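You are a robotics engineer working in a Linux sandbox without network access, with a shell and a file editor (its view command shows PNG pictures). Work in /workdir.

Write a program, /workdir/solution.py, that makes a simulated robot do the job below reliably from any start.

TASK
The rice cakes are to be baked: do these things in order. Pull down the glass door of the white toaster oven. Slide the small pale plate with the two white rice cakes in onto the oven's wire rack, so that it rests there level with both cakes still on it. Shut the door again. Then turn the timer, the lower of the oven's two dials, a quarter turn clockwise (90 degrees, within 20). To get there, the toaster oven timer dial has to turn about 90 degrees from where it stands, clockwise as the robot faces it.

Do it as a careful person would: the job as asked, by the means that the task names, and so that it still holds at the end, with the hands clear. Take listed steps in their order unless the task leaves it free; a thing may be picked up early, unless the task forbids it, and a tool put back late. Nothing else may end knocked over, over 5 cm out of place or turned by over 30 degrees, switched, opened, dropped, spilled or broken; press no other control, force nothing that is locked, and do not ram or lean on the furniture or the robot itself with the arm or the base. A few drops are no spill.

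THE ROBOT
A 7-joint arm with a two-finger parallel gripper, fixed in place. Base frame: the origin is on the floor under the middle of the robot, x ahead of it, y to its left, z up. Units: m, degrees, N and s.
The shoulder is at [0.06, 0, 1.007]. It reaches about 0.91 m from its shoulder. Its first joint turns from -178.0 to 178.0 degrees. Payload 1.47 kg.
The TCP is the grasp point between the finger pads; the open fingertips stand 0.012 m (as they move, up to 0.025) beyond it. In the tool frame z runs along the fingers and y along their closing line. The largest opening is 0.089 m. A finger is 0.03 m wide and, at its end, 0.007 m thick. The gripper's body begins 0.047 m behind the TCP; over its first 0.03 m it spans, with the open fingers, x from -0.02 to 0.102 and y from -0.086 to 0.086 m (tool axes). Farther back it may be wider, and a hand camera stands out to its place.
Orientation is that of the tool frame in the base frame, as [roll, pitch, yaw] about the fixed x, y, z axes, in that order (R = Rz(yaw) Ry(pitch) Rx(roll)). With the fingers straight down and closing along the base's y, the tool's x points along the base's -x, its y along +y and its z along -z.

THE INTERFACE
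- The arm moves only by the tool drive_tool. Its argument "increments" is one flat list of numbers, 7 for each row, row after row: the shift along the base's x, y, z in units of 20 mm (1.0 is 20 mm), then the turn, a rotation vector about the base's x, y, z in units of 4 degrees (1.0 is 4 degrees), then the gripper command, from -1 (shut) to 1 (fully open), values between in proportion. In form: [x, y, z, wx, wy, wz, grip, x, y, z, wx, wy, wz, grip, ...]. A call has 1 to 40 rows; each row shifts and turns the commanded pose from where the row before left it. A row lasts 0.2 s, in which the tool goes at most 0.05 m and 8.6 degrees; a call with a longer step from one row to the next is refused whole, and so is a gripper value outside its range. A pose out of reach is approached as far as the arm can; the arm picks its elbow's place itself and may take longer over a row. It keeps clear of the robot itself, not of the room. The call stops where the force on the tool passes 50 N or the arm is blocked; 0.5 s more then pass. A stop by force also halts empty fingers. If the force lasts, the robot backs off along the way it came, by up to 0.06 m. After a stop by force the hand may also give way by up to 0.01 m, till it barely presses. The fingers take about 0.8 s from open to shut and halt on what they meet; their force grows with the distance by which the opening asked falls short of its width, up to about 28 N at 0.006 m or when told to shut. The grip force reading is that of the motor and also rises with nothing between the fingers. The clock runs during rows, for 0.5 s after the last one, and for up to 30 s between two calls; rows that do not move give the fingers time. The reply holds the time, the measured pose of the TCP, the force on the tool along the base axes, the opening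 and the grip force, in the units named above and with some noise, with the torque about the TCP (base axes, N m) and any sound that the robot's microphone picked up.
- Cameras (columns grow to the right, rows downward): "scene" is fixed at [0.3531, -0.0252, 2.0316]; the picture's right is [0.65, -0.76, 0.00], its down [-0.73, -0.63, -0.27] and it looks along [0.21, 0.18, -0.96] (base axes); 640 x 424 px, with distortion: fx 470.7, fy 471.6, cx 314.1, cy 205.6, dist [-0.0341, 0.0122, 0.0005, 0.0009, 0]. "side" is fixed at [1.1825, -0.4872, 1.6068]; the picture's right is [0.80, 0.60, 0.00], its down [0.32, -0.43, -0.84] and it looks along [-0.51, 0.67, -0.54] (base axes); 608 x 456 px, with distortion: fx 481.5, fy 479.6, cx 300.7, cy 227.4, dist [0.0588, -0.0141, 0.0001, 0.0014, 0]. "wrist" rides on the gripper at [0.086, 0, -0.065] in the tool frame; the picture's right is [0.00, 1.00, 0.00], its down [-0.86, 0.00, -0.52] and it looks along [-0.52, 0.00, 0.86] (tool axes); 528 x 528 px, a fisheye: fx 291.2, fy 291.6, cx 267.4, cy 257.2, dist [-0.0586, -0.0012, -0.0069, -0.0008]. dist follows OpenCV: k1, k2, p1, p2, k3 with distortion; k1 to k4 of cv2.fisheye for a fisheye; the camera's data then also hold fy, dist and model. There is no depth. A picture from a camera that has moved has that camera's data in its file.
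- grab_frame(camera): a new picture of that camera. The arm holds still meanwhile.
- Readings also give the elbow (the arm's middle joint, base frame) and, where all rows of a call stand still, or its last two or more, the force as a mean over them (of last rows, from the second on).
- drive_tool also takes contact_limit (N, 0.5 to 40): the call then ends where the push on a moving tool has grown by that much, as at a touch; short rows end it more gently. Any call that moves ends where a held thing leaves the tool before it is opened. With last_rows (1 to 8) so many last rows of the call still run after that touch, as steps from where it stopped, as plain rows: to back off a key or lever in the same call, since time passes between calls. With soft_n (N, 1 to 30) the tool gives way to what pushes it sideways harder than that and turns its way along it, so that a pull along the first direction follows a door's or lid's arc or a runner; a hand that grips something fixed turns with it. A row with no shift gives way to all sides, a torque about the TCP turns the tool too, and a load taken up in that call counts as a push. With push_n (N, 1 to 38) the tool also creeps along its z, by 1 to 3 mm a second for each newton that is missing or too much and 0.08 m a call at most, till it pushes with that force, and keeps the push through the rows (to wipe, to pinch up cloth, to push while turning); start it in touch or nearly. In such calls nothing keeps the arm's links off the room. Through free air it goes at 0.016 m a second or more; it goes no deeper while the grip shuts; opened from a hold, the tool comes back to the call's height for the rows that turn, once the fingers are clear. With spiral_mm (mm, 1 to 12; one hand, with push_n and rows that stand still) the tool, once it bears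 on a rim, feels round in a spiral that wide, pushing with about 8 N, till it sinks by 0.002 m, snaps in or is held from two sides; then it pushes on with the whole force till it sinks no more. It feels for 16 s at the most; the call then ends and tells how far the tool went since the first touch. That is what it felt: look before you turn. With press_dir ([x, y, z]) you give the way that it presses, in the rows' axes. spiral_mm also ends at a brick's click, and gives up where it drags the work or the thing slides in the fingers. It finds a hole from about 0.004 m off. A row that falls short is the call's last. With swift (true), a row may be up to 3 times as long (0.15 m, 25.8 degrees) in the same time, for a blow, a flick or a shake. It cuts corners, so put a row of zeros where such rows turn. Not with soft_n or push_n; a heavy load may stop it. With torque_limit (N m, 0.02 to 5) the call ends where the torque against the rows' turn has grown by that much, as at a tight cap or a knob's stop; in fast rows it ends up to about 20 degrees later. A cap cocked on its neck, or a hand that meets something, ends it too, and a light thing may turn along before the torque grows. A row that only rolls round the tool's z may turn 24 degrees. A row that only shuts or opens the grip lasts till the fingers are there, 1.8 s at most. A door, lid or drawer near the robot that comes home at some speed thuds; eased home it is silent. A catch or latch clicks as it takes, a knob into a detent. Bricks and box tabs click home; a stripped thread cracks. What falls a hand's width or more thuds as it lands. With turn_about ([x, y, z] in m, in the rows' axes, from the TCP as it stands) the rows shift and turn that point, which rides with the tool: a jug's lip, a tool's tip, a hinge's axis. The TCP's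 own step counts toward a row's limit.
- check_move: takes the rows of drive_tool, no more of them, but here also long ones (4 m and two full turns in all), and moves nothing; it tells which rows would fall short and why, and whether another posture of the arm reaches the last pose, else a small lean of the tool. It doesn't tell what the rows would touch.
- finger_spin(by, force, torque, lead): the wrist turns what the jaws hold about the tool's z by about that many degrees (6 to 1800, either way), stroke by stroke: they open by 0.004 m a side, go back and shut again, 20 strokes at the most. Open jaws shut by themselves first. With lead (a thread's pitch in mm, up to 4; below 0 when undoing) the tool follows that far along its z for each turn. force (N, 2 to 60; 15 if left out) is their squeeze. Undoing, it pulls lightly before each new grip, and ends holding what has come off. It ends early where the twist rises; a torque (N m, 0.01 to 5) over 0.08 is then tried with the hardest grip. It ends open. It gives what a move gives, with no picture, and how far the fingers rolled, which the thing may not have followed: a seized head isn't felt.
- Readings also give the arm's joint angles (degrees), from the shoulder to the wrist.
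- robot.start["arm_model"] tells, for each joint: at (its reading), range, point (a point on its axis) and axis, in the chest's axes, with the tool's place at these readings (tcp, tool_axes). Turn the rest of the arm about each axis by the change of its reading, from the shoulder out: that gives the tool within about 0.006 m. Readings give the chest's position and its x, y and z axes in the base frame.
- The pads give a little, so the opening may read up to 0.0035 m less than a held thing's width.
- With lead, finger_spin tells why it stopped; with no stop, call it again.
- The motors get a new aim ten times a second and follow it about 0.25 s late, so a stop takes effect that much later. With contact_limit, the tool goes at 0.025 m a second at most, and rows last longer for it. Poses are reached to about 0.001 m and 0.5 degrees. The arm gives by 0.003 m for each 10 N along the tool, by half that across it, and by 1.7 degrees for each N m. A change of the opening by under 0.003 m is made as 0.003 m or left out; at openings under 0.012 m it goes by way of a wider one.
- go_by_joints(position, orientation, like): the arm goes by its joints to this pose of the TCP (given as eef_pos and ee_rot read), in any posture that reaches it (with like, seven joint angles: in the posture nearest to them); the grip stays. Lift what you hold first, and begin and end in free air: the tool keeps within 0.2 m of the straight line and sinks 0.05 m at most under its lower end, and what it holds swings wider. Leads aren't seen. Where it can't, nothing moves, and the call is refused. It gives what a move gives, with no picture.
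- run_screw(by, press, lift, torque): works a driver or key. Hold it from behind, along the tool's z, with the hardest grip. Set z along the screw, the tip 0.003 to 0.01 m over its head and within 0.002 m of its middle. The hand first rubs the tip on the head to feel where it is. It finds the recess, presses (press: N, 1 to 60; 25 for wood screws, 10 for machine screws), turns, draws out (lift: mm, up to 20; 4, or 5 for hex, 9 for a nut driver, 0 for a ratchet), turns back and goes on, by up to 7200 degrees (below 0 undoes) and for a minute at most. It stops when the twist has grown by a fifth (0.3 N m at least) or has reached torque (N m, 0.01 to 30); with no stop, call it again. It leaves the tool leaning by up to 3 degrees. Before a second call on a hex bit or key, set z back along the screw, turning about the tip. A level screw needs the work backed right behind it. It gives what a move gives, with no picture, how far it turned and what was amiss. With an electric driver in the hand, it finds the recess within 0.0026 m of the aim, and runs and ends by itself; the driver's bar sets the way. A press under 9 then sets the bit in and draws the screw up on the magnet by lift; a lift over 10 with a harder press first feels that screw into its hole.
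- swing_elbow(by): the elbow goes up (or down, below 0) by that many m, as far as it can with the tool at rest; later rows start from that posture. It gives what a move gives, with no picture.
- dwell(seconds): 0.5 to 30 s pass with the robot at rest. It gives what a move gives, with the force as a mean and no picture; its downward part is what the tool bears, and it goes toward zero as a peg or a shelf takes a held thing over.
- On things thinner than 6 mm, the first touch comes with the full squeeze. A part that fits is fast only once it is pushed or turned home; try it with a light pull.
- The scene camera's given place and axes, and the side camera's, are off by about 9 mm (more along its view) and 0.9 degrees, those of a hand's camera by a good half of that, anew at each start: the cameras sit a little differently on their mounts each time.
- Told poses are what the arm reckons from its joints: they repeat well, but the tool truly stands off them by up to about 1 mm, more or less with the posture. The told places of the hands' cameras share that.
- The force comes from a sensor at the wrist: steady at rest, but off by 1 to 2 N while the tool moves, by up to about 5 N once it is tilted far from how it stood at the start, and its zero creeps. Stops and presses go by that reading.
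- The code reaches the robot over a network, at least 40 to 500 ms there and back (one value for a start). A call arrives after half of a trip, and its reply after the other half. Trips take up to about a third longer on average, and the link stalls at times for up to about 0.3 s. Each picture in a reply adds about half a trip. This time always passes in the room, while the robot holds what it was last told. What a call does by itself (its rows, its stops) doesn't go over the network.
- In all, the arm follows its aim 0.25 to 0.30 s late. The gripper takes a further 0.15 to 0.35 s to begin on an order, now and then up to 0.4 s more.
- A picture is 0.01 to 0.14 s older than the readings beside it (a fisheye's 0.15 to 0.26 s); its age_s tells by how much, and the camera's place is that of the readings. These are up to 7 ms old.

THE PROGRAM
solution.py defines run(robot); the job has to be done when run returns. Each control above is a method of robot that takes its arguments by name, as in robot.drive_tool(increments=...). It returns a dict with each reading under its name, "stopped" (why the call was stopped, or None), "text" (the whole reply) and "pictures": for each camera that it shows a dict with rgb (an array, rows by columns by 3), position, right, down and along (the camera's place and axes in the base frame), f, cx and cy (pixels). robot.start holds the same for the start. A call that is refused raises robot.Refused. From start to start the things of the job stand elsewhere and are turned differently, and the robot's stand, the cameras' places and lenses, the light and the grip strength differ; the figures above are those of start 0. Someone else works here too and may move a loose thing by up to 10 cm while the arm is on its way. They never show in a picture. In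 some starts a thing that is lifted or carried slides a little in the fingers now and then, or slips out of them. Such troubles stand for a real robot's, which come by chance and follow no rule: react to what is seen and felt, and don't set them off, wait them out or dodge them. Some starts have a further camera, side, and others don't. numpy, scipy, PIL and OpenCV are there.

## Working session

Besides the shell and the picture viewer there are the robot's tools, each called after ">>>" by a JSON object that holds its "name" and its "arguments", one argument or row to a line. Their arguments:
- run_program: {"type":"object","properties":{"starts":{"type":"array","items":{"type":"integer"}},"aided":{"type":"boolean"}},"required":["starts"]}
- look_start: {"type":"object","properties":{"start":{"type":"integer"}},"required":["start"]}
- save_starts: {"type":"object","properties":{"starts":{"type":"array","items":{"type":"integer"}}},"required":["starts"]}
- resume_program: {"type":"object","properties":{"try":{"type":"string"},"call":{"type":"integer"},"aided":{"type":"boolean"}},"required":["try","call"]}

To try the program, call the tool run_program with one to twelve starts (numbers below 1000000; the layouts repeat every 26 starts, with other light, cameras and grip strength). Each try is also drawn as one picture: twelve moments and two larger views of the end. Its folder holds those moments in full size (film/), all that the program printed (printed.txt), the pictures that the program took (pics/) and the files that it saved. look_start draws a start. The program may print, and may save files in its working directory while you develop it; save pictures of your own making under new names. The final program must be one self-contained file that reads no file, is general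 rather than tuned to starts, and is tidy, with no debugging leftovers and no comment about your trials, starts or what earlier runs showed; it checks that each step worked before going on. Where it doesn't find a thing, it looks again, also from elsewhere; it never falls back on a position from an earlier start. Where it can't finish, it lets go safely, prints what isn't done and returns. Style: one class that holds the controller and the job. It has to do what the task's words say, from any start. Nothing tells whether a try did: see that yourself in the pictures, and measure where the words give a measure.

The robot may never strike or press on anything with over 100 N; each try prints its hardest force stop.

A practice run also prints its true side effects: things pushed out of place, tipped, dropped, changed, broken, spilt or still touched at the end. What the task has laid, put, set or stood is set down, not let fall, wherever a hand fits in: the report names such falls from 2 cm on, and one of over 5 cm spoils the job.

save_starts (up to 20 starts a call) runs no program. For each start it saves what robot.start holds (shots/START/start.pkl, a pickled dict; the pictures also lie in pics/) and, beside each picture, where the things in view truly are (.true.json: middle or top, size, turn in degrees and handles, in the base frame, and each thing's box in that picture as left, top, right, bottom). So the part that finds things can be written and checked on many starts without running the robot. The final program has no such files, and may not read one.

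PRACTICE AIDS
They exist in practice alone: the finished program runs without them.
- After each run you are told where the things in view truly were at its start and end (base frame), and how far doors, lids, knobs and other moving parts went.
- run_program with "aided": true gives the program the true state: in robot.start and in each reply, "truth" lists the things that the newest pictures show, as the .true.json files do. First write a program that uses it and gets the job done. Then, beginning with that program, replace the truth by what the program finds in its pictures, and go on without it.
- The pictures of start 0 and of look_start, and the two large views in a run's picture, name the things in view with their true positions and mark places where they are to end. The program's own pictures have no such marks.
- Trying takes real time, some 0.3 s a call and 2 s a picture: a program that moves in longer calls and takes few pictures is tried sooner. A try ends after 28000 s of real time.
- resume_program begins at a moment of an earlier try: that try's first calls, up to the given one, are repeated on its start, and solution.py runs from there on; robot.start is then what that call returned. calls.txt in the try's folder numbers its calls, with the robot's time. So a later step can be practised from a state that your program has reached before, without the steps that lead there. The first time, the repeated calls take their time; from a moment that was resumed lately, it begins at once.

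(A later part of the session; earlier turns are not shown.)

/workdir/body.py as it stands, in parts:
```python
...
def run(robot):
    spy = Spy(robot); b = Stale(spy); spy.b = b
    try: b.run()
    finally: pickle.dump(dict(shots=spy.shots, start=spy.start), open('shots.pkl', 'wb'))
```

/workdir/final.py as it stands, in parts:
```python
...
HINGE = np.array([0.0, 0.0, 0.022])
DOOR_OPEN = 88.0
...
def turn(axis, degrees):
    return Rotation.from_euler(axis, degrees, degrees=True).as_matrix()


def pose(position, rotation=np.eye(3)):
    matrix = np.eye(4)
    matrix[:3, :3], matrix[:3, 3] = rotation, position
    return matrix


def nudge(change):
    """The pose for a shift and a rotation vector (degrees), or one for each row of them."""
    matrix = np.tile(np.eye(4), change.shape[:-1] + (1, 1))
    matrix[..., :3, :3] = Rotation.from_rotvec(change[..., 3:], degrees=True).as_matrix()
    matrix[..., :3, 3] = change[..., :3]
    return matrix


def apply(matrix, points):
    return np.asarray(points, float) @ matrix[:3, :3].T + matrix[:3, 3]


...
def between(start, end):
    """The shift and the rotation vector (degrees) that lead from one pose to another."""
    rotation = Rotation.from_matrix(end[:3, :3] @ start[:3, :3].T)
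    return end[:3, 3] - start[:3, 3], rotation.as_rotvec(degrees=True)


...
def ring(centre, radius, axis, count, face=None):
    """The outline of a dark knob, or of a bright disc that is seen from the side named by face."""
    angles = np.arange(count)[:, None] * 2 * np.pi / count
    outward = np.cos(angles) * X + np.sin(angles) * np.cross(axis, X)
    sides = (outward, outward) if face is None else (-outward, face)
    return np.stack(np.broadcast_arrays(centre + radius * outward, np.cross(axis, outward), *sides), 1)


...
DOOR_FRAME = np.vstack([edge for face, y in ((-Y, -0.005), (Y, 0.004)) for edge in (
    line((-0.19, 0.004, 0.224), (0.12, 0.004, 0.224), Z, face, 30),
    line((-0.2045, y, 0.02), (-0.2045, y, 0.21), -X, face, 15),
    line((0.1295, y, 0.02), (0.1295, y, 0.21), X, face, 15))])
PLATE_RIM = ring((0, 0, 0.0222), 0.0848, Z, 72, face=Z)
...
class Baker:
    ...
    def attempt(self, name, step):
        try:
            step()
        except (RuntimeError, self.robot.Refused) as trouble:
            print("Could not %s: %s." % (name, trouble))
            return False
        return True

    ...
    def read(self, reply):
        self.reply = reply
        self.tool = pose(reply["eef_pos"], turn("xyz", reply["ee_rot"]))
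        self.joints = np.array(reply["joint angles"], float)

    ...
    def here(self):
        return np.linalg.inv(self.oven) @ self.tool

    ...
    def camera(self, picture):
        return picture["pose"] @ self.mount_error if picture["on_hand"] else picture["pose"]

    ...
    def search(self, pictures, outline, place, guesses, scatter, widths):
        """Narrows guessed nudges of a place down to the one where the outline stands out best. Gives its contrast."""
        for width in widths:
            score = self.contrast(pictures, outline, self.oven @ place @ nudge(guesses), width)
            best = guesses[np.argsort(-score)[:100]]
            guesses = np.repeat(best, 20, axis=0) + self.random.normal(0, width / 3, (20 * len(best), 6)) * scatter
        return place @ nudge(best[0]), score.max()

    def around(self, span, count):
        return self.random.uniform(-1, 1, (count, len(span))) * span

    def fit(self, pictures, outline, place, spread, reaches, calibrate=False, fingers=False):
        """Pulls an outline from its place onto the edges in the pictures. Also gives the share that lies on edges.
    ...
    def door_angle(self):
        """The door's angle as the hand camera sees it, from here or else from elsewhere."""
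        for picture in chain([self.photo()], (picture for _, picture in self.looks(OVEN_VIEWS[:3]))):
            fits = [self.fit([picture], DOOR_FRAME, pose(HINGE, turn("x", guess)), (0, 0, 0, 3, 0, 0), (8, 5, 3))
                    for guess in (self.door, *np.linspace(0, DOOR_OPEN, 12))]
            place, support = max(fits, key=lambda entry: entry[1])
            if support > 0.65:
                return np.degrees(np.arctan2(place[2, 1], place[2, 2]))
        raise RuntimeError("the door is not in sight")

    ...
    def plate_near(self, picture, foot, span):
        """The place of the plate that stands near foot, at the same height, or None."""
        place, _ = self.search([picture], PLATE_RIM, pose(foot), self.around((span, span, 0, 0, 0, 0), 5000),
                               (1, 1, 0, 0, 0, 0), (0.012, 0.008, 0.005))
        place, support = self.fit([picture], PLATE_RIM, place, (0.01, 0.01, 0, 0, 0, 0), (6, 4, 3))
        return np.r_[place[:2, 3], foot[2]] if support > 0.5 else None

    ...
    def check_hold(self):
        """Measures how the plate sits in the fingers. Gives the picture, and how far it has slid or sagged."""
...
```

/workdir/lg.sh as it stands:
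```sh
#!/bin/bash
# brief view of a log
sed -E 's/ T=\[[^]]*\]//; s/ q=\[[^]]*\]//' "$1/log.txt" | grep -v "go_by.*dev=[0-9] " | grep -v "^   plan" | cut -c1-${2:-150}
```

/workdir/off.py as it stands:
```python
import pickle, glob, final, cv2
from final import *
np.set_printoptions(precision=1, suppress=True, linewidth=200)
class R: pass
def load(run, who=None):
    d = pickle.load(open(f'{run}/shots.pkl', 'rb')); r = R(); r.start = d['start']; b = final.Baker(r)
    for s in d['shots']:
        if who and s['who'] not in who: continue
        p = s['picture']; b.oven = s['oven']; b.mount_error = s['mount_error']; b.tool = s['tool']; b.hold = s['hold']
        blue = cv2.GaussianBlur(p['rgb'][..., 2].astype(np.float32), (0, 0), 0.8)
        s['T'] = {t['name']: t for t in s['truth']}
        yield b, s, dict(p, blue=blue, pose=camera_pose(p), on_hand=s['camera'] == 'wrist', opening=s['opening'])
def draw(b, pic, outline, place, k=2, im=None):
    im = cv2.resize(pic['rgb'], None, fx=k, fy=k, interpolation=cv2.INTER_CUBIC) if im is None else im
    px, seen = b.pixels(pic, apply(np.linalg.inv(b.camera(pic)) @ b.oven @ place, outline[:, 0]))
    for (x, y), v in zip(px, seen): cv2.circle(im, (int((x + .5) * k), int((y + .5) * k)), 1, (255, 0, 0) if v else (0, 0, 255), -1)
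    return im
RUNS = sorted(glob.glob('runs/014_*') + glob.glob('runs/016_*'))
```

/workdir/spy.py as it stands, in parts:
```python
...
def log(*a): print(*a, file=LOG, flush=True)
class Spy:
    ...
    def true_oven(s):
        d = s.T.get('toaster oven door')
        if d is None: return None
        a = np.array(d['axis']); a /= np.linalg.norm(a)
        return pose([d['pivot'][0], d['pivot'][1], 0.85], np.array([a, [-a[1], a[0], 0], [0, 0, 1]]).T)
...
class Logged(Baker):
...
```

View /workdir/v.png

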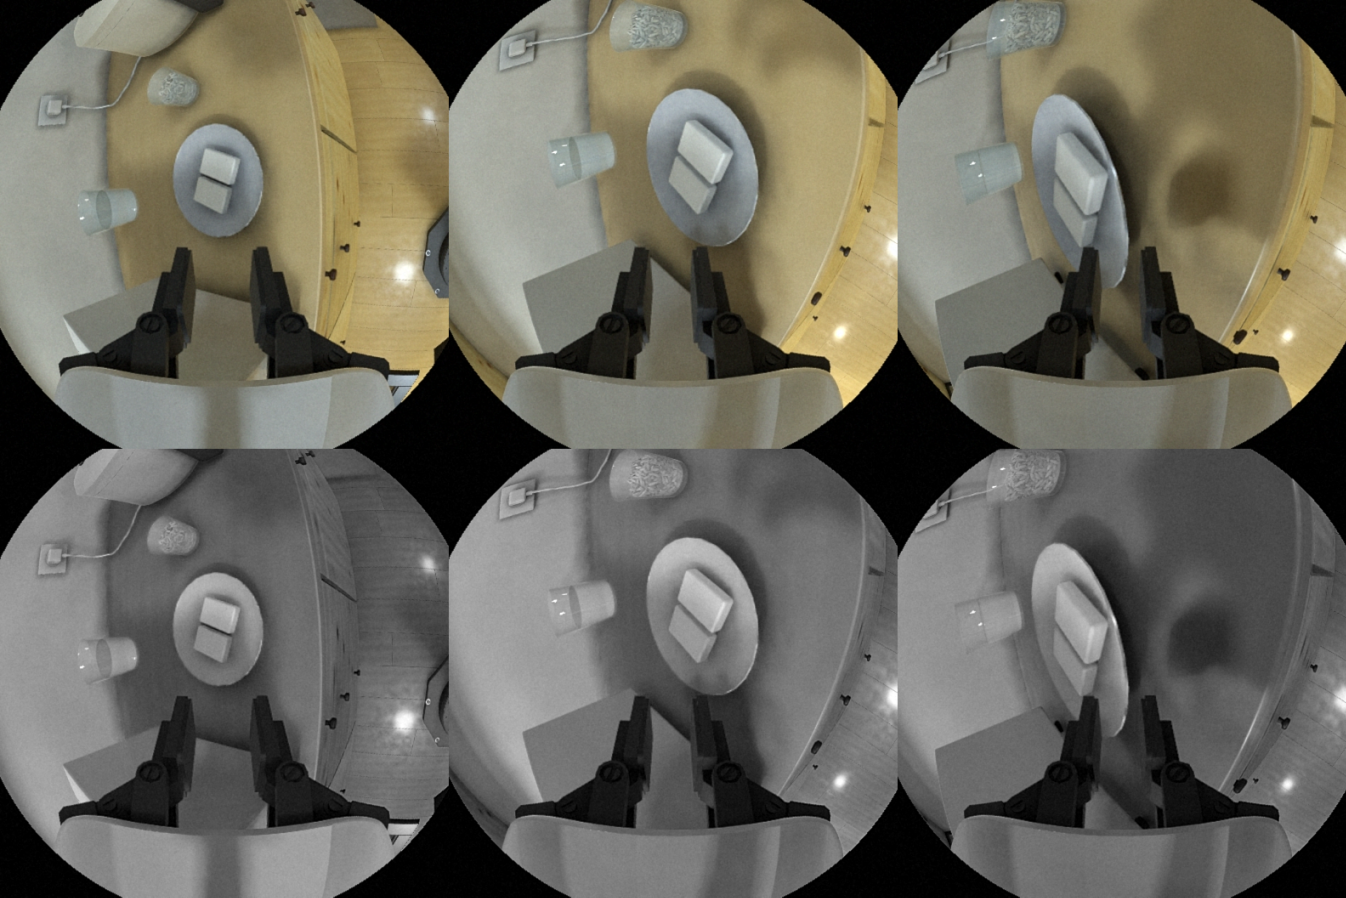

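```bash
cd /workdir; export OMP_NUM_THREADS=1; cat > t21.py <<'EOF'
from off import *
import sys
ims=[]
for b,s,p in load('runs/026_start39',('find_plate','reach_plate')):
    if s['n']>125: break
    T=s['true_oven']; c=apply(np.linalg.inv(b.oven),s['T']['small plate']['centre']); f=np.r_[c[:2],0]
    a,sa=b.fit([p],PLATE_RIM,pose(f),(0.01,0.01,0,0,0,0),(6,4,3))
    z,sz=b.fit([p],PLATE_RIM,pose(f),(0.01,0.01,0.003,0,0,0),(6,4,3))
    t,st=b.fit([p],PLATE_RIM,pose(f),(0.01,0.01,0.003,2,2,0),(6,4,3))
    print(s['n'],'xy',(a[:3,3]-f)*1e3,round(sa,2),'xyz',(z[:3,3]-f)*1e3,round(sz,2),'all',(t[:3,3]-f)*1e3,between(np.eye(4),t)[1],round(st,2))
    if s['n'] in (106,109): ims.append(draw(b,p,PLATE_RIM,a,3)[250:1100,400:1150])
cv2.imwrite('v.png',np.hstack(ims)[...,::-1])
EOF
python3 t21.py; grep -B0 -A0 "find_oven\|WAY" runs/026_start39/log.txt | grep -v go_by | head -22 | cut -c1-140; grep "OVEN err" runs/02[3-6]*/log.txt | cut -c6-
```

```text
87 xy [ 3.1 -0.2  0. ] 0.82 xyz [ 2.8 -2.6  4.4] 1.0 all [ 3.1 -0.5  2.2] [ 1.  -0.5  0. ] 1.0
102 xy [ 2.7 -1.1  0. ] 0.68 xyz [ 3.3 -1.7  2.3] 0.98 all [ 2.8 -0.7  0.8] [1.1 0.  0. ] 1.0
106 xy [ 2.6 -0.4  0. ] 0.56 xyz [ 3.4 -2.5  3.6] 1.0 all [ 2.7 -0.2  1.7] [ 1.2 -0.1  0. ] 1.0
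109 xy [ 1.3 -0.9  0. ] 0.46 xyz [ 2.3 -7.9  4.2] 1.0 all [ 1.7 -0.1  1.2] [ 1.3 -0.1  0. ] 1.0
117 xy [1.4 2.1 0. ] 0.98 xyz [ 0.9 -0.3  3.9] 1.0 all [1.  0.3 2.9] [0.6 0.3 0. ] 1.0
124 xy [ 2.7 -0.5  0. ] 0.61 xyz [ 3.3 -2.5  3.3] 0.98 all [ 2.8 -0.1  1.3] [ 1.1 -0.   0. ] 1.0
   WAY 0
21 find_oven:grab_ wrist TRUE door -0.0 plate [394.6 130.1  12. ] tilt 0 dial 0.0
--
   fit [-6.2  9.4  5.9] [0.  0.  0.2] support 0.98 find_oven
--
   WAY -90
30 find_oven:grab_ wrist TRUE door -0.0 plate [394.6 130.1  12. ] tilt 0 dial 0.0
--
   fit [-3.6  4.8  9.7] [0. 0. 0.] support 0.57 find_oven
--
   WAY 90
41 find_oven:grab_ wrist TRUE door -0.0 plate [394.6 130.1  12. ] tilt 0 dial 0.0
   fit [ 2.6 -1.   2.9] [0. 0. 0.] support 0.97 find_oven
--
   WAY -45
50 find_oven:grab_ wrist TRUE door -0.0 plate [394.6 130.1  12. ] tilt 0 dial 0.0
   fit [ 0.  -0.9  0.4] [0.  0.  0.1] support 0.97 find_oven
   fit [ 0.1 -0.6  0.2] [0.  0.  0.1] support 0.98 find_oven
--
   WAY (-1, 38, -90)
--
   WAY 90
023_start3/log.txt:   OVEN err [-0.2  0.4  0.5] [0.  0.  0.1] mount [4.1 3.5 4.2] [ 0.  -0.4  0. ]
023_start4/log.txt:   OVEN err [ 0.1  0.3 -0.3] [ 0.   0.  -0.2] mount [-0.  -0.7  8.8] [-0.3  0.3  0.3]
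023_start5/log.txt:   OVEN err [ 0.2  0.1 -0.4] [0.  0.  0.2] mount [ -3.7   1.8 -17.7] [-1.  -0.3 -0.1]
023_start6/log.txt:   OVEN err [-0.9 -0.2 -0.4] [0.  0.  0.2] mount [1.5 3.6 9.5] [-0.6  0.  -0.3]
023_start7/log.txt:   OVEN err [0.6 0.1 0.3] [ 0.   0.  -0.1] mount [ 5.4 -3.6 -5.3] [-0.   0.4 -0.5]
023_start9/log.txt:   OVEN err [ 0.1 -0.1  0.2] [ 0.   0.  -0.1] mount [ 1.6 -2.9  0.5] [0.1 0.7 0.2]
024_start0/log.txt:   OVEN err [-0.1  0.  -0.3] [ 0.  0. -0.] mount [3.6 3.  3.5] [-0.1  0.6 -0.3]
024_start1/log.txt:   OVEN err [ 0.1 -0.8 -0.8] [0.  0.  0.1] mount [ 1.8 -1.3  1.4] [-0.2  0.2  0.1]
024_start13/log.txt:   OVEN err [-1.5  1.4 -0.2] [ 0.   0.  -0.1] mount [3.6 3.5 5.3] [-0.   0.5  0.3]
024_start16/log.txt:   OVEN err [ 0.7 -0.2  0. ] [0.  0.  0.1] mount [ 2.3  1.3 -1.4] [-0.2  0.1 -0.3]
024_start2/log.txt:   OVEN err [ 0.6  0.1 -0.7] [ 0.   0.  -0.1] mount [1.7 2.1 2.2] [-0.2  0.3 -0.1]
024_start8/log.txt:   OVEN err [ 0.4 -0.5 -0.1] [ 0.   0.  -0.1] mount [ 3.   2.8 -0.3] [-0.4 -0.2 -0. ]
025_start10/log.txt:   OVEN err [-1.2  0.8 -0.3] [ 0.   0.  -0.2] mount [-3.5 -1.2  5.2] [ 0.3 -0.5 -0. ]
025_start11/log.txt:   OVEN err [-0.  -0.3 -0.2] [0.  0.  0.2] mount [1.3 6.7 8. ] [ 0.  -0.3  0.1]
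025_start12/log.txt:   OVEN err [ 0.1 -0.1  0.2] [ 0.   0.  -0.2] mount [ 1.4  3.6 -6. ] [-0.7  0.2  0.4]
025_start14/log.txt:   OVEN err [ 0.1 -0.5  0.9] [0. 0. 0.] mount [-3.   2.3  4. ] [-0.2  0.6 -0.3]
025_start15/log.txt:   OVEN err [-1.1 -0.2 -0.5] [0.  0.  0.1] mount [-0.4 -2.9  4.1] [ 0.  -0.  -0.1]
025_start17/log.txt:   OVEN err [-0.1 -1.1 -0.9] [0.  0.  0.1] mount [-8.3  2.5 -4.3] [0.2 0.6 0.3]
025_start18/log.txt:   OVEN err [ 0.4 -0.7 -0.3] [ 0.   0.  -0.1] mount [-0.1  3.8 -1.3] [0.3 0.3 0.2]
025_start19/log.txt:   OVEN err [-1.2  0.3 -0.3] [0.  0.  0.1] mount [ 0.1 -3.9 -0. ] [-0.4  0.6  0.8]
026_start29/log.txt:   OVEN err [-1.5 -0.1 -0. ] [0. 0. 0.] mount [1.4 4.  2.4] [0.  0.7 0.2]
026_start30/log.txt:   OVEN err [ 1.7  0.5 -0.2] [0. 0. 0.] mount [  5.   -2.  -10.9] [-0.2 -0.4 -0.2]
026_start34/log.txt:   OVEN err [-0.3  0.3 -0.6] [ 0.  0. -0.] mount [-0.3  0.8 -3.1] [-0.   0.3 -0.9]
026_start39/log.txt:   OVEN err [-0.7 -0.6  0.5] [0.  0.  0.3] mount [ 2.7  2.6 -6. ] [-0.   0.1  0.5]
```

View /workdir/v.png

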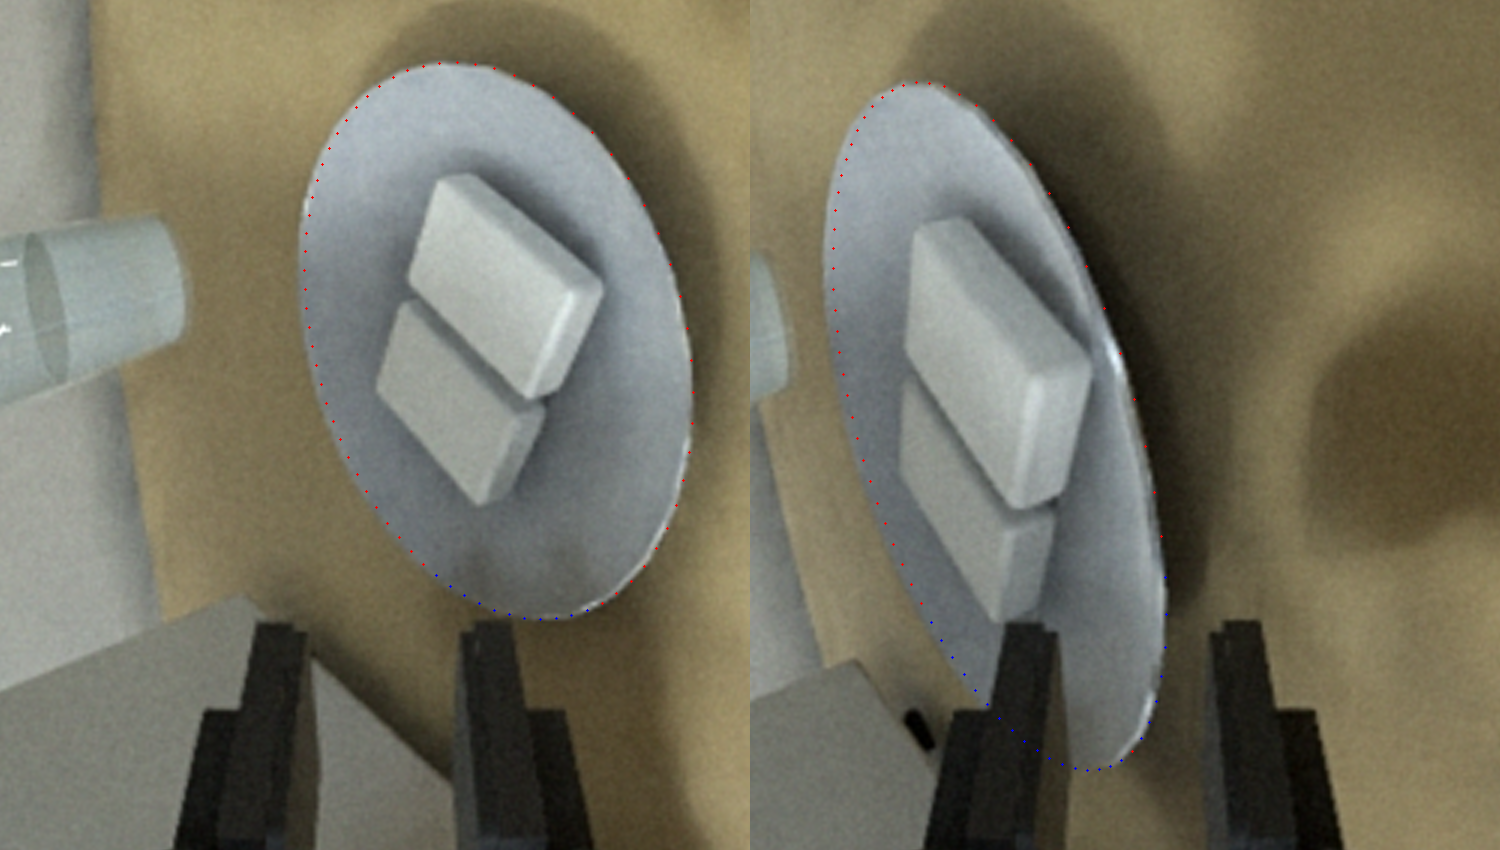

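```bash
cd /workdir; export OMP_NUM_THREADS=1; cat > t22.py <<'EOF'
from off import *
from multiprocessing import Pool
SP=[(0.01,0.01,0,0,0,0),(0.01,0.01,0.001,1,1,0),(0.01,0.01,0.002,2,2,0),(0.01,0.01,0.0005,1,1,0),(0.01,0.01,0.001,0.5,0.5,0)]
def job(run):
    out=[]; neg=[]
    for b,s,p in load(run,('find_plate','reach_plate')):
        if 'small plate' not in s['T'] or (run.endswith('39') and s['n']>160): continue
        c=apply(np.linalg.inv(b.oven),s['T']['small plate']['centre']); f=np.r_[c[:2],0]
        close=b.here[2,3]<0.07
        g,_=b.search([p],PLATE_RIM,pose(f),b.around((0.12,0.12,0,0,0,0),5000),(1,1,0,0,0,0),(0.012,0.008,0.005))
        r=[]
        for sp in SP:
            a,sa=b.fit([p],PLATE_RIM,g,sp,(6,4,3)); r.append([*((a[:3,3]-f)*1e3),sa])
        out.append((close,r))
        if s['who']=='find_plate' or len(neg)<6:
            for t in (f+(0.25,0.05,0),f+(0,0.25,0),f+(-0.28,0,0)):
                g,_=b.search([p],PLATE_RIM,pose(t),b.around((0.1,0.1,0,0,0,0),3000),(1,1,0,0,0,0),(0.012,0.008,0.005))
                neg.append([b.fit([p],PLATE_RIM,g,sp,(6,4,3))[1] for sp in SP])
    return out,neg
if __name__=='__main__':
    with Pool(2) as P: R=P.map(job,sorted(glob.glob('runs/02[3-6]_*')),chunksize=1)
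    O=[o for r in R for o in r[0]]; N=np.array([n for r in R for n in r[1]])
    np.set_printoptions(precision=2)
    for close in (True,False):
        A=np.array([r for c,r in O if c==close]); print('close',close,len(A))
        for k,sp in enumerate(SP): print('  ',sp,'mean',A[:,k,:3].mean(0),'sd',A[:,k,:3].std(0),'max',np.abs(A[:,k,:3]).max(0),'support min',np.sort(A[:,k,3])[:3])
    print('neg',len(N),'top\n',np.sort(N,0)[-4:])
EOF
timeout 570 python3 t22.py
```

```text
close True 48
   (0.01, 0.01, 0, 0, 0, 0) mean [ 0.31 -1.54  0.  ] sd [1.74 2.1  0.  ] max [3.76 6.13 0.  ] support min [0.42 0.44 0.44]
   (0.01, 0.01, 0.001, 1, 1, 0) mean [ 0.07 -0.53  0.05] sd [1.72 1.86 0.64] max [3.48 3.66 2.33] support min [0.92 1.   1.  ]
   (0.01, 0.01, 0.002, 2, 2, 0) mean [ 0.08 -0.54  0.06] sd [1.71 1.85 0.71] max [3.48 3.61 2.46] support min [0.92 0.98 1.  ]
   (0.01, 0.01, 0.0005, 1, 1, 0) mean [ 0.08 -0.47  0.03] sd [1.72 1.91 0.53] max [3.49 3.73 1.93] support min [0.92 0.98 0.98]
   (0.01, 0.01, 0.001, 0.5, 0.5, 0) mean [ 0.09 -0.66  0.11] sd [1.72 1.79 0.67] max [3.46 3.71 2.26] support min [0.92 1.   1.  ]
close False 80
   (0.01, 0.01, 0, 0, 0, 0) mean [ 0.31 -1.2   0.  ] sd [1.83 2.03 0.  ] max [4.07 5.08 0.  ] support min [0.56 0.57 0.62]
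   (0.01, 0.01, 0.001, 1, 1, 0) mean [ 0.2  -1.07  0.41] sd [1.8  1.98 0.71] max [3.43 4.66 2.24] support min [0.95 0.97 0.97]
   (0.01, 0.01, 0.002, 2, 2, 0) mean [ 0.19 -1.09  0.46] sd [1.79 1.97 0.86] max [3.45 4.55 2.94] support min [0.95 0.97 0.97]
   (0.01, 0.01, 0.0005, 1, 1, 0) mean [ 0.19 -0.95  0.27] sd [1.81 2.04 0.45] max [3.44 4.78 1.31] support min [0.95 0.97 0.97]
   (0.01, 0.01, 0.001, 0.5, 0.5, 0) mean [ 0.21 -1.17  0.51] sd [1.8  1.97 0.74] max [3.47 4.66 2.18] support min [0.95 0.97 0.97]
neg 156 top
 [[0.37 0.43 0.44 0.43 0.38]
 [0.42 0.45 0.45 0.45 0.46]
 [0.45 0.46 0.48 0.46 0.5 ]
 [0.5  0.5  0.5  0.5  0.5 ]]
```

```bash
cd /workdir; export OMP_NUM_THREADS=1; cat > t23.py <<'EOF'
from off import *
from multiprocessing import Pool
SP=[(0,0,0,3,0,0),(0.001,0.001,0.001,3,0.2,0.2),(0.002,0.0005,0.0005,3,0.3,0.3)]
def cakes(self,picture):
    colours = cv2.GaussianBlur(picture["rgb"].astype(np.float32), (0, 0), 1.5) + 1
    warmth = np.log(colours[..., 0] / colours[..., 2])
    plate = np.linalg.inv(self.camera(picture)) @ self.tool @ np.linalg.inv(self.hold)
    def sample(radii):
        points = np.vstack([ring(0.019 * Z, radius, Z, int(2000 * radius))[:, 0] for radius in radii])
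        pixels, seen = self.pixels(picture, apply(plate, points))
        return ndimage.map_coordinates(warmth, pixels[seen].T[::-1], order=1)
    return np.mean(sample(np.arange(0.004, 0.05, 0.004)) > np.percentile(sample((0.072, 0.076)), 40) + 0.02)
def job(run):
    out=[]; ck=[]
    for b,s,p in load(run,('door_angle','check_hold')):
        if s['who']=='door_angle':
            if 'toaster oven door' not in s['T']: continue
            t=s['T']['toaster oven door']['now']; r=[]
            for sp in SP:
                F=[b.fit([p],DOOR_FRAME,pose(HINGE,turn('x',g)),sp,(8,5,3)) for g in (t,*np.linspace(0,88,12))]
                A=np.array([(np.degrees(np.arctan2(a[2,1],a[2,2]))-t,q) for a,q in F]); k=A[:,1].argmax()
                r.append([*A[k],A[np.abs(A[:,0])>6,1].max()])
            out.append(r)
        elif b.here[0,3]<0.1:
            b.photo=lambda p=p:p; b.grasp=(None,(0,0,90)); b.check_hold(); ck.append(cakes(b,p))
    return out,ck
if __name__=='__main__':
    with Pool(2) as P: R=P.map(job,sorted(glob.glob('runs/02[3-6]_*')),chunksize=1)
    A=np.array([o for r in R for o in r[0]]); np.set_printoptions(precision=2)
    for k,sp in enumerate(SP): print(sp,'err',np.sort(np.abs(A[:,k,0]))[-4:],'support',np.sort(A[:,k,1])[:4],'wrong',np.sort(A[:,k,2])[-4:])
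    print('cakes',np.sort([c for r in R for c in r[1]]))
EOF
timeout 570 python3 t23.py; for d in runs/02[3-6]_*; do grep -m1 "search" $d/log.txt | grep -o "score.*"; done | sort | tr '\n' ' '
```

```text
(0, 0, 0, 3, 0, 0) err [1.1  1.13 1.26 3.16] support [0.64 0.71 0.75 0.78] wrong [0.67 0.67 0.69 0.72]
(0.001, 0.001, 0.001, 3, 0.2, 0.2) err [0.69 2.58 2.82 3.51] support [0.73 0.82 0.87 0.88] wrong [0.94 0.97 1.   1.  ]
(0.002, 0.0005, 0.0005, 3, 0.3, 0.3) err [86.5  86.74 86.87 86.98] support [0.73 0.82 0.87 0.88] wrong [1. 1. 1. 1.]
cakes [0.77 0.78 0.78 0.79 0.79 0.79 0.8  0.8  0.8  0.8  0.8  0.81 0.81 0.81 0.82 0.83 0.83 0.84 0.84 0.84 0.86 0.89 0.9 ]
score 0.67 score 0.68 score 0.71 score 0.74 score 0.77 score 0.79 score 0.82 score 0.83 score 0.84 score 0.86 score 0.88 score 0.89 score 0.9 score 0.92 score 0.96 score 0.98 score 1.03 score 1.1 score 1.1 score 1.1 score 1.11 score 1.16 score 1.16 score 1.16 
```

```bash
cd /workdir; export OMP_NUM_THREADS=1; python3 - <<'EOF'
s=open('final.py').read()
old='''        place, support = self.fit([picture], PLATE_RIM, place, (0.01, 0.01, 0, 0, 0, 0), (6, 4, 3))
        return np.r_[place[:2, 3], foot[2]] if support > 0.5 else None'''
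new='''        place, support = self.fit([picture], PLATE_RIM, place, (0.01, 0.01, 0.001, 1, 1, 0), (6, 4, 3))
        return np.r_[place[:2, 3], foot[2]] if support > 0.6 else None'''
assert old in s; open('final.py','w').write(s.replace(old,new))
EOF
cat > t24.py <<'EOF'
from off import *
from multiprocessing import Pool
SP=[(0,0,0,3,0,0),(0.0003,0.0003,0.0003,3,0,0),(0.001,0,0,3,0,0)]
def job(run):
    out=[]
    for b,s,p in load(run,('door_angle',)):
        if 'toaster oven door' not in s['T']: continue
        t=s['T']['toaster oven door']['now']; r=[]
        for sp in SP:
            F=[b.fit([p],DOOR_FRAME,pose(HINGE,turn('x',g)),sp,(8,5,3)) for g in (t,*np.linspace(0,88,12))]
            A=np.array([(np.degrees(np.arctan2(a[2,1],a[2,2])),q) for a,q in F]); w=np.abs(A[:,0]-t)>6
            r+=[A[~w,1].max(),*A[w][A[w,1].argmax()][::-1]]
        out.append((run[5:],t,r))
    return out
if __name__=='__main__':
    with Pool(2) as P: R=[o for r in P.map(job,sorted(glob.glob('runs/02[3-6]_*')),chunksize=1) for o in r]
    for run,t,r in sorted(R,key=lambda e:e[2][0]-e[2][1])[:14]: print(f'{run:12} {t:5}',' | '.join(f'right {r[k]:.2f} wrong {r[k+1]:.2f} at {r[k+2]:4.0f}' for k in (0,3,6)))
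EOF
timeout 570 python3 t24.py
```

```text
023_start3    88.0 right 0.75 wrong 0.61 at    2 | right 1.00 wrong 0.67 at    3 | right 0.95 wrong 0.67 at    2
025_start11   88.0 right 0.80 wrong 0.64 at    2 | right 0.90 wrong 0.67 at    2 | right 0.90 wrong 0.69 at    2
025_start17   -0.0 right 0.64 wrong 0.45 at   40 | right 0.67 wrong 0.49 at   18 | right 0.67 wrong 0.57 at   18
025_start14   -0.0 right 0.71 wrong 0.50 at   30 | right 0.78 wrong 0.52 at   18 | right 0.76 wrong 0.56 at   18
023_start6    -0.0 right 0.84 wrong 0.58 at   17 | right 0.84 wrong 0.58 at   17 | right 0.82 wrong 0.67 at   17
026_start30   88.0 right 1.00 wrong 0.72 at    2 | right 1.00 wrong 0.74 at    2 | right 1.00 wrong 0.74 at    2
024_start2    88.0 right 0.96 wrong 0.67 at    7 | right 0.96 wrong 0.67 at    7 | right 0.96 wrong 0.64 at    3
023_start4    -0.0 right 0.78 wrong 0.47 at   18 | right 0.83 wrong 0.55 at   18 | right 0.81 wrong 0.51 at   18
024_start8    88.0 right 1.00 wrong 0.69 at    4 | right 1.00 wrong 0.74 at    4 | right 1.00 wrong 0.74 at    4
026_start29   88.0 right 0.95 wrong 0.64 at    2 | right 0.95 wrong 0.64 at    3 | right 0.95 wrong 0.64 at    2
025_start19   88.0 right 0.94 wrong 0.61 at    8 | right 1.00 wrong 0.61 at    7 | right 1.00 wrong 0.64 at    8
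025_start12   88.0 right 1.00 wrong 0.67 at    2 | right 0.97 wrong 0.74 at    2 | right 1.00 wrong 0.74 at    2
023_start7    88.0 right 1.00 wrong 0.67 at    7 | right 1.00 wrong 0.67 at    7 | right 0.97 wrong 0.67 at    7
025_start18   88.0 right 1.00 wrong 0.67 at    7 | right 1.00 wrong 0.69 at    7 | right 0.96 wrong 0.72 at    2
```

```bash
cd /workdir; python3 - <<'EOF'
s=open('final.py').read()
old='''            fits = [self.fit([picture], DOOR_FRAME, pose(HINGE, turn("x", guess)), (0, 0, 0, 3, 0, 0), (8, 5, 3))
                    for guess in (self.door, *np.linspace(0, DOOR_OPEN, 12))]
'''
new='''            fits = [self.fit([picture], DOOR_FRAME, pose(HINGE, turn("x", guess)), spread, (8, 5, 3))
                    for guess in (self.door, *np.linspace(0, DOOR_OPEN, 12))]
'''
assert old in s; s=s.replace(old,new)
old='''        """The door's angle as the hand camera sees it, from here or else from elsewhere."""
'''
s=s.replace(old,old+"        spread = (0.0003, 0.0003, 0.0003, 3, 0, 0)\n")
open('final.py','w').write(s)
EOF
sed -n 88,104p runs/016_start4/calls.txt | cut -c1-110; ./lg.sh runs/016_start4 150 | grep -E "^(9[0-9]|10[0-9]) " | head -20; grep "OVEN err" runs/016_start4/log.txt; ./lg.sh runs/024_start0 130 | grep -B3 -A3 "find_plate:grab"
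```

```text
88 111.4 s dwell
89 111.5 s grab_frame
90 112.9 s drive_tool
91 114.0 s dwell
92 114.0 s grab_frame
93 122.6 s drive_tool
94 123.6 s dwell
95 123.7 s grab_frame
96 125.8 s drive_tool
97 129.8 s drive_tool
98 131.2 s drive_tool
99 132.6 s go_by_joints
100 133.8 s go_by_joints
101 135.1 s go_by_joints
102 136.3 s go_by_joints
103 137.5 s go_by_joints
104 138.7 s go_by_joints
90 load_plate:drive t=112.9 L=[310.   50.9  44.9] F=[ 0.2  0.9 -3.7] o=6.0 
92 check_hold:grab_ wrist TRUE door 88.0 plate [310. 138.  29.] tilt 1 dial 0.0
93 load_plate:drive t=122.6 L=[ -40.6 -164.5  149.7] F=[ 0.1  0.8 -3.1] o=9.1 
95 check_hold:grab_ wrist TRUE door 88.0 plate [-41. -77. 109.] tilt 18 dial 0.0
96 let_go:drive t=125.8 L=[ -39.9 -164.6  148. ] F=[ 0.2  0.4 -0.3] o=13.7 
97 let_go:drive t=129.8 L=[ -38.2 -224.8  157.4] F=[-0.1  0.6 -0.4] o=13.7 
98 let_go:drive t=131.2 L=[ -38.5 -305.   247. ] F=[0.2 0.6 0. ] o=13.7 
107 find_plate:go_by t=142.3 L=[   9.  -268.3  473.2] F=[-0.   0.3  0.1] o=13.7 dev=22 
108 find_plate:go_by t=144.1 L=[  80.9 -180.9  419. ] F=[0.1 0.2 0. ] o=13.7 dev=40 
   OVEN err [ 0.   0.4 -0.5] [ 0.   0.  -0.2] mount [-0.1 -0.6  8.7] [-0.3  0.4  0.3]
==  open the door True
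==  put the plate on the rack
   WAY 90
69 find_plate:grab_ wrist TRUE door 88.0 plate [362.  145.7  12. ] tilt 0 dial 0.0
   search [365.3 149.4   0. ] [0. 0. 0.] score 0.4
   fit [363.8 147.4   0. ] [0. 0. 0.] support 1.0 plate_near
70 reach_plate:drive t=89.8 L=[344.3 -42.2 227.5] F=[-0.   0.3  0.4] o=20.3 
```

```bash
cd /workdir; cat > body.py <<'EOF'


def run(robot):
    spy = Spy(robot); b = Logged(spy); spy.b = b
    b.oven = spy.true_oven(); b.door = b.door_goal = 88; b.grip = 2 * 0.014 / 0.089 - 1
    b.mount_error = nudge(np.array([-0.0001, -0.0006, 0.0087, -0.3, 0.4, 0.3]))
    b.plate = np.array([-0.04, -0.08, 0.12])
    try: print(any(b.attempt('load', b.load_plate) for _ in range(3)))
    finally: pickle.dump(dict(shots=spy.shots, start=spy.start), open('shots.pkl', 'wb'))
EOF
cat final.py spy.py body.py > solution.py
```

```text
(no output)
```

>>> {"name": "resume_program", "arguments": {
  "try": "016_start4",
  "call": 98,
  "aided": true
}}

```text
start 4: the program ran to its end; ended at 294 s after 113 calls; force stops 0; side effects: none; picture: runs/027_start4/film.png
truly, at the start (base frame, m): toaster oven door middle [0.388, -0.687, 0.988], turned to -0.0 degrees (shut 0.0, open 88.0); small plate middle [0.051, -0.827, 0.862], turned -71.0 degrees; toaster oven timer dial middle [0.178, -0.673, 0.94], turned to 0.0 degrees (shut 0.0, open 270.0)
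truly, at the end (base frame, m): toaster oven door middle [0.388, -0.571, 0.876], turned to 88.0 degrees (shut 0.0, open 88.0); small plate middle [0.39, -0.81, 0.975], turned -91.0 degrees; toaster oven rack top [0.392, -0.837, 0.962], turned 180.0 degrees; toaster oven timer dial middle [0.178, -0.673, 0.94], turned to 0.0 degrees (shut 0.0, open 270.0); toaster oven temperature dial middle [0.178, -0.673, 1.035], turned to 0.0 degrees (shut 0.0, open 270.0); hard rice cake middle [0.379, -0.795, 0.975], turned -89.0 degrees; hard rice cake middle [0.392, -0.835, 0.975], turned -89.0 degrees; bottle cap middle [0.65, -0.72, 1.045], turned 180.0 degrees; empty tea bottle middle [0.65, -0.72, 0.95], turned 180.0 degrees
truly, parts that move: toaster oven door turns from 0 (shut) to 88 (open) degrees: -0 at the start, -0 to 88 on the way, 88 at the end; toaster oven timer dial turns from 0 (shut) to 270 (open) degrees: 0 at the start, 0 to 0 on the way, 0 at the end; toaster oven temperature dial turns from 0 (shut) to 270 (open) degrees: 0 at the start, 0 to 0 on the way, 0 at the end; seasoning drawer slides from 0 (shut) to 328 (open) mm: 0 at the start, 0 to 0 on the way, 0 at the end; cloth drawer slides from 0 (shut) to 328 (open) mm: 0 at the start, 0 to 0 on the way, 0 at the end; kitchen timer minute key slides from 0 (shut) to 2 (open) mm: -0 at the start, -0 to -0 on the way, -0 at the end; snack drawer slides from 0 (shut) to 328 (open) mm: 0 at the start, 0 to 0 on the way, 0 at the end
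Could not load: the arm did not get through (stopped in row 1: the held thing left the tool; the commanded pose is now the measured one).
True
```

```bash
cd /workdir; ./lg.sh runs/027_start4 170 | grep -v "search" | head -70
```

```text
==  load
   WAY -90
8 find_plate:grab_ wrist TRUE door 88.0 plate [-40. -99.  45.] tilt 2 dial 0.0
   fit [ -38.8 -102.4   34.5] [-1.1 -0.   0. ] support 1.0 plate_near
9 reach_plate:drive t=141.5 L=[  20.3 -173.   255.6] F=[ 0.2  0.5 -0.1] o=19.7 
   WAY (0, 0, 90)
22 reach_plate:grab_ wrist TRUE door 88.0 plate [-40. -99.  45.] tilt 2 dial 0.0
   fit [ -39.2 -103.3   34.2] [-1.4  0.2  0. ] support 0.94 plate_near
23 reach_plate:drive t=160.6 L=[ -38.7 -219.7   86.5] F=[0.4 0.6 0.3] o=19.7 
25 reach_plate:grab_ wrist TRUE door 88.0 plate [-40. -99.  45.] tilt 2 dial 0.0
   fit [ -39.8 -102.2   33.6] [-1.2  0.3  0. ] support 0.96 plate_near
26 pinch_plate:drive t=162.9 L=[ -39.3 -218.6   86.8] F=[ 0.5  0.5 -0.2] o=19.7 
27 pinch_plate:drive t=165.4 L=[ -39.  -187.8   65.2] F=[0.3 1.4 1.2] o=19.2 stopped in row 8: the force on the tool changed by as much as was asked; the commanded pose n
28 pinch_plate:drive t=166.6 L=[ -39.7 -188.7   64.4] F=[0.1 0.5 2. ] o=6.0 
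29 let_go:drive t=167.8 L=[ -39.2 -188.8   63.9] F=[ 0.1  0.5 -0.1] o=13.9 
30 let_go:drive t=171.8 L=[ -39.3 -249.1   73.6] F=[ 0.2  0.7 -0.2] o=13.9 
31 let_go:drive t=173.2 L=[ -39.  -330.4  162.8] F=[-0.4  0.5 -0.3] o=13.9 
32 reach_plate:drive t=174.4 L=[ -39.2 -329.2  162.7] F=[0.4 0.5 0. ] o=19.9 
   WAY (13, 0, 90)
37 reach_plate:grab_ wrist TRUE door 88.0 plate [-40. -99.  45.] tilt 2 dial 0.0
   fit [ -38.9 -103.4   34.1] [-1.3  0.3  0. ] support 0.92 plate_near
38 reach_plate:drive t=182.6 L=[ -11.4 -216.2   85.9] F=[ 0.   0.5 -0.2] o=19.9 
40 reach_plate:grab_ wrist TRUE door 88.0 plate [-40. -99.  45.] tilt 2 dial 0.0
   fit [ -39.7 -102.1   32.9] [-0.9  0.1  0. ] support 0.88 plate_near
41 pinch_plate:drive t=184.8 L=[ -13.  -215.    85.9] F=[ 0.2  0.4 -0.1] o=19.9 
42 pinch_plate:drive t=187.2 L=[ -19.3 -185.8   65.1] F=[-0.1  0.5  0.5] o=19.9 stopped in row 8: the force on the tool changed by as much as was asked; the commanded pos
43 pinch_plate:drive t=188.4 L=[ -19.5 -185.5   64.3] F=[-0.3  1.7  1.2] o=2.9 
44 carry_in:drive t=191.5 L=[ -20.3 -187.4  149.6] F=[ 0.1  0.3 -2.3] o=2.9 
46 check_hold:grab_ wrist TRUE door 88.0 plate [ -38. -114.   75.] tilt 40 dial 0.0
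   fit [  -8.1 -175.8  145. ] [-7.8  1.9 13.1] support 0.46 check_hold
   SLIP 16.8
47 put_back:drive t=193.7 L=[ -19.9 -187.2  142.2] F=[ 0.3  0.6 -0.2] o=0.0 stopped in row 1: the held thing left the tool; the commanded pose is now the measured one
==  load False
==  load
48 put_back:drive t=195.9 L=[ -20.3 -185.8   72.8] F=[-0.1  1.5  7.2] o=0.0 
49 put_back:drive t=197.2 L=[ -21.  -183.    68.8] F=[0.3 0.2 9. ] o=0.0 
50 let_go:drive t=199.3 L=[ -21.5 -180.5   74.5] F=[0.3 0.8 6.1] o=13.2 
51 let_go:drive t=203.9 L=[  -7.7 -237.9   86. ] F=[0.1 1.9 2.1] o=13.7 
52 let_go:drive t=205.4 L=[  11.2 -316.3  174.4] F=[ 0.5  0.6 -0.2] o=13.9 
   WAY -90
63 find_plate:grab_ wrist TRUE door 88.0 plate [ -30. -160.   47.] tilt 2 dial 0.0
   fit [ -29.  -163.4   35.8] [-0.1 -0.2  0. ] support 1.0 plate_near
64 reach_plate:drive t=218.2 L=[  21.1 -172.4  254.5] F=[0.1 0.3 0.1] o=19.9 
   WAY (0, 0, 90)
75 reach_plate:grab_ wrist TRUE door 88.0 plate [ -30. -160.   47.] tilt 2 dial 0.0
   fit [ -30.3 -164.3   35.5] [-1.2  0.3  0. ] support 1.0 plate_near
76 reach_plate:drive t=234.2 L=[ -30.4 -280.3   86.6] F=[ 0.2  0.8 -0.1] o=19.9 
78 reach_plate:grab_ wrist TRUE door 88.0 plate [ -30. -160.   47.] tilt 2 dial 0.0
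   fit [ -31.1 -158.5   34. ] [0.1 0.2 0. ] support 0.65 plate_near
79 pinch_plate:drive t=236.7 L=[ -31.2 -274.3   85.9] F=[ 0.1  0.3 -0.2] o=19.9 
80 pinch_plate:drive t=238.9 L=[ -31.1 -242.8   62.5] F=[ 0.5  0.6 -0.2] o=19.9 
81 pinch_plate:drive t=240.1 L=[ -31.5 -242.7   62.8] F=[-0.2  1.5  0.7] o=5.3 
82 let_go:drive t=241.3 L=[ -31.3 -242.8   62.5] F=[ 0.2  0.6 -0.2] o=13.9 
83 let_go:drive t=245.4 L=[ -31.3 -301.8   73.2] F=[ 0.3  0.5 -0.4] o=13.9 
84 let_go:drive t=246.9 L=[ -31.1 -382.7  161.9] F=[0.6 1.  0. ] o=13.9 
85 reach_plate:drive t=248.2 L=[ -30.9 -382.6  161. ] F=[ 0.2  0.6 -0.1] o=19.9 
   WAY (13, 0, 90)
91 reach_plate:grab_ wrist TRUE door 88.0 plate [ -30. -160.   47.] tilt 2 dial 0.0
   fit [ -30.  -163.9   35.8] [-1.3  0.4  0. ] support 1.0 plate_near
92 reach_plate:drive t=258.2 L=[  -3.5 -277.7   86.4] F=[ 0.3  0.5 -0.2] o=19.9 
94 reach_plate:grab_ wrist TRUE door 88.0 plate [ -30. -160.   47.] tilt 2 dial 0.0
   fit [ -30.7 -162.7   35. ] [-1.1  0.1  0. ] support 0.8 plate_near
95 pinch_plate:drive t=260.5 L=[  -3.  -276.4   86.6] F=[ 0.1  0.4 -0.3] o=19.9 
96 pinch_plate:drive t=262.8 L=[ -10.3 -245.    62. ] F=[0.3 0.3 0.1] o=19.9 
97 pinch_plate:drive t=264.2 L=[ -10.1 -244.2   63.4] F=[0.5 2.  2.5] o=3.1 
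98 carry_in:drive t=268.0 L=[ -10.1 -248.2  149.2] F=[ 0.5  0.6 -3.5] o=2.9 
100 check_hold:grab_ wrist TRUE door 88.0 plate [ -31. -164.  135.] tilt 1 dial 0.0
   fit [ -14.5 -240.7  141.8] [ 1.8 -0.2 13.2] support 0.96 check_hold
   SLIP 5.4
101 carry_in:drive t=271.6 L=[ -38.3 -171.2  154.1] F=[ 0.3  0.5 -3.5] o=3.1 
```

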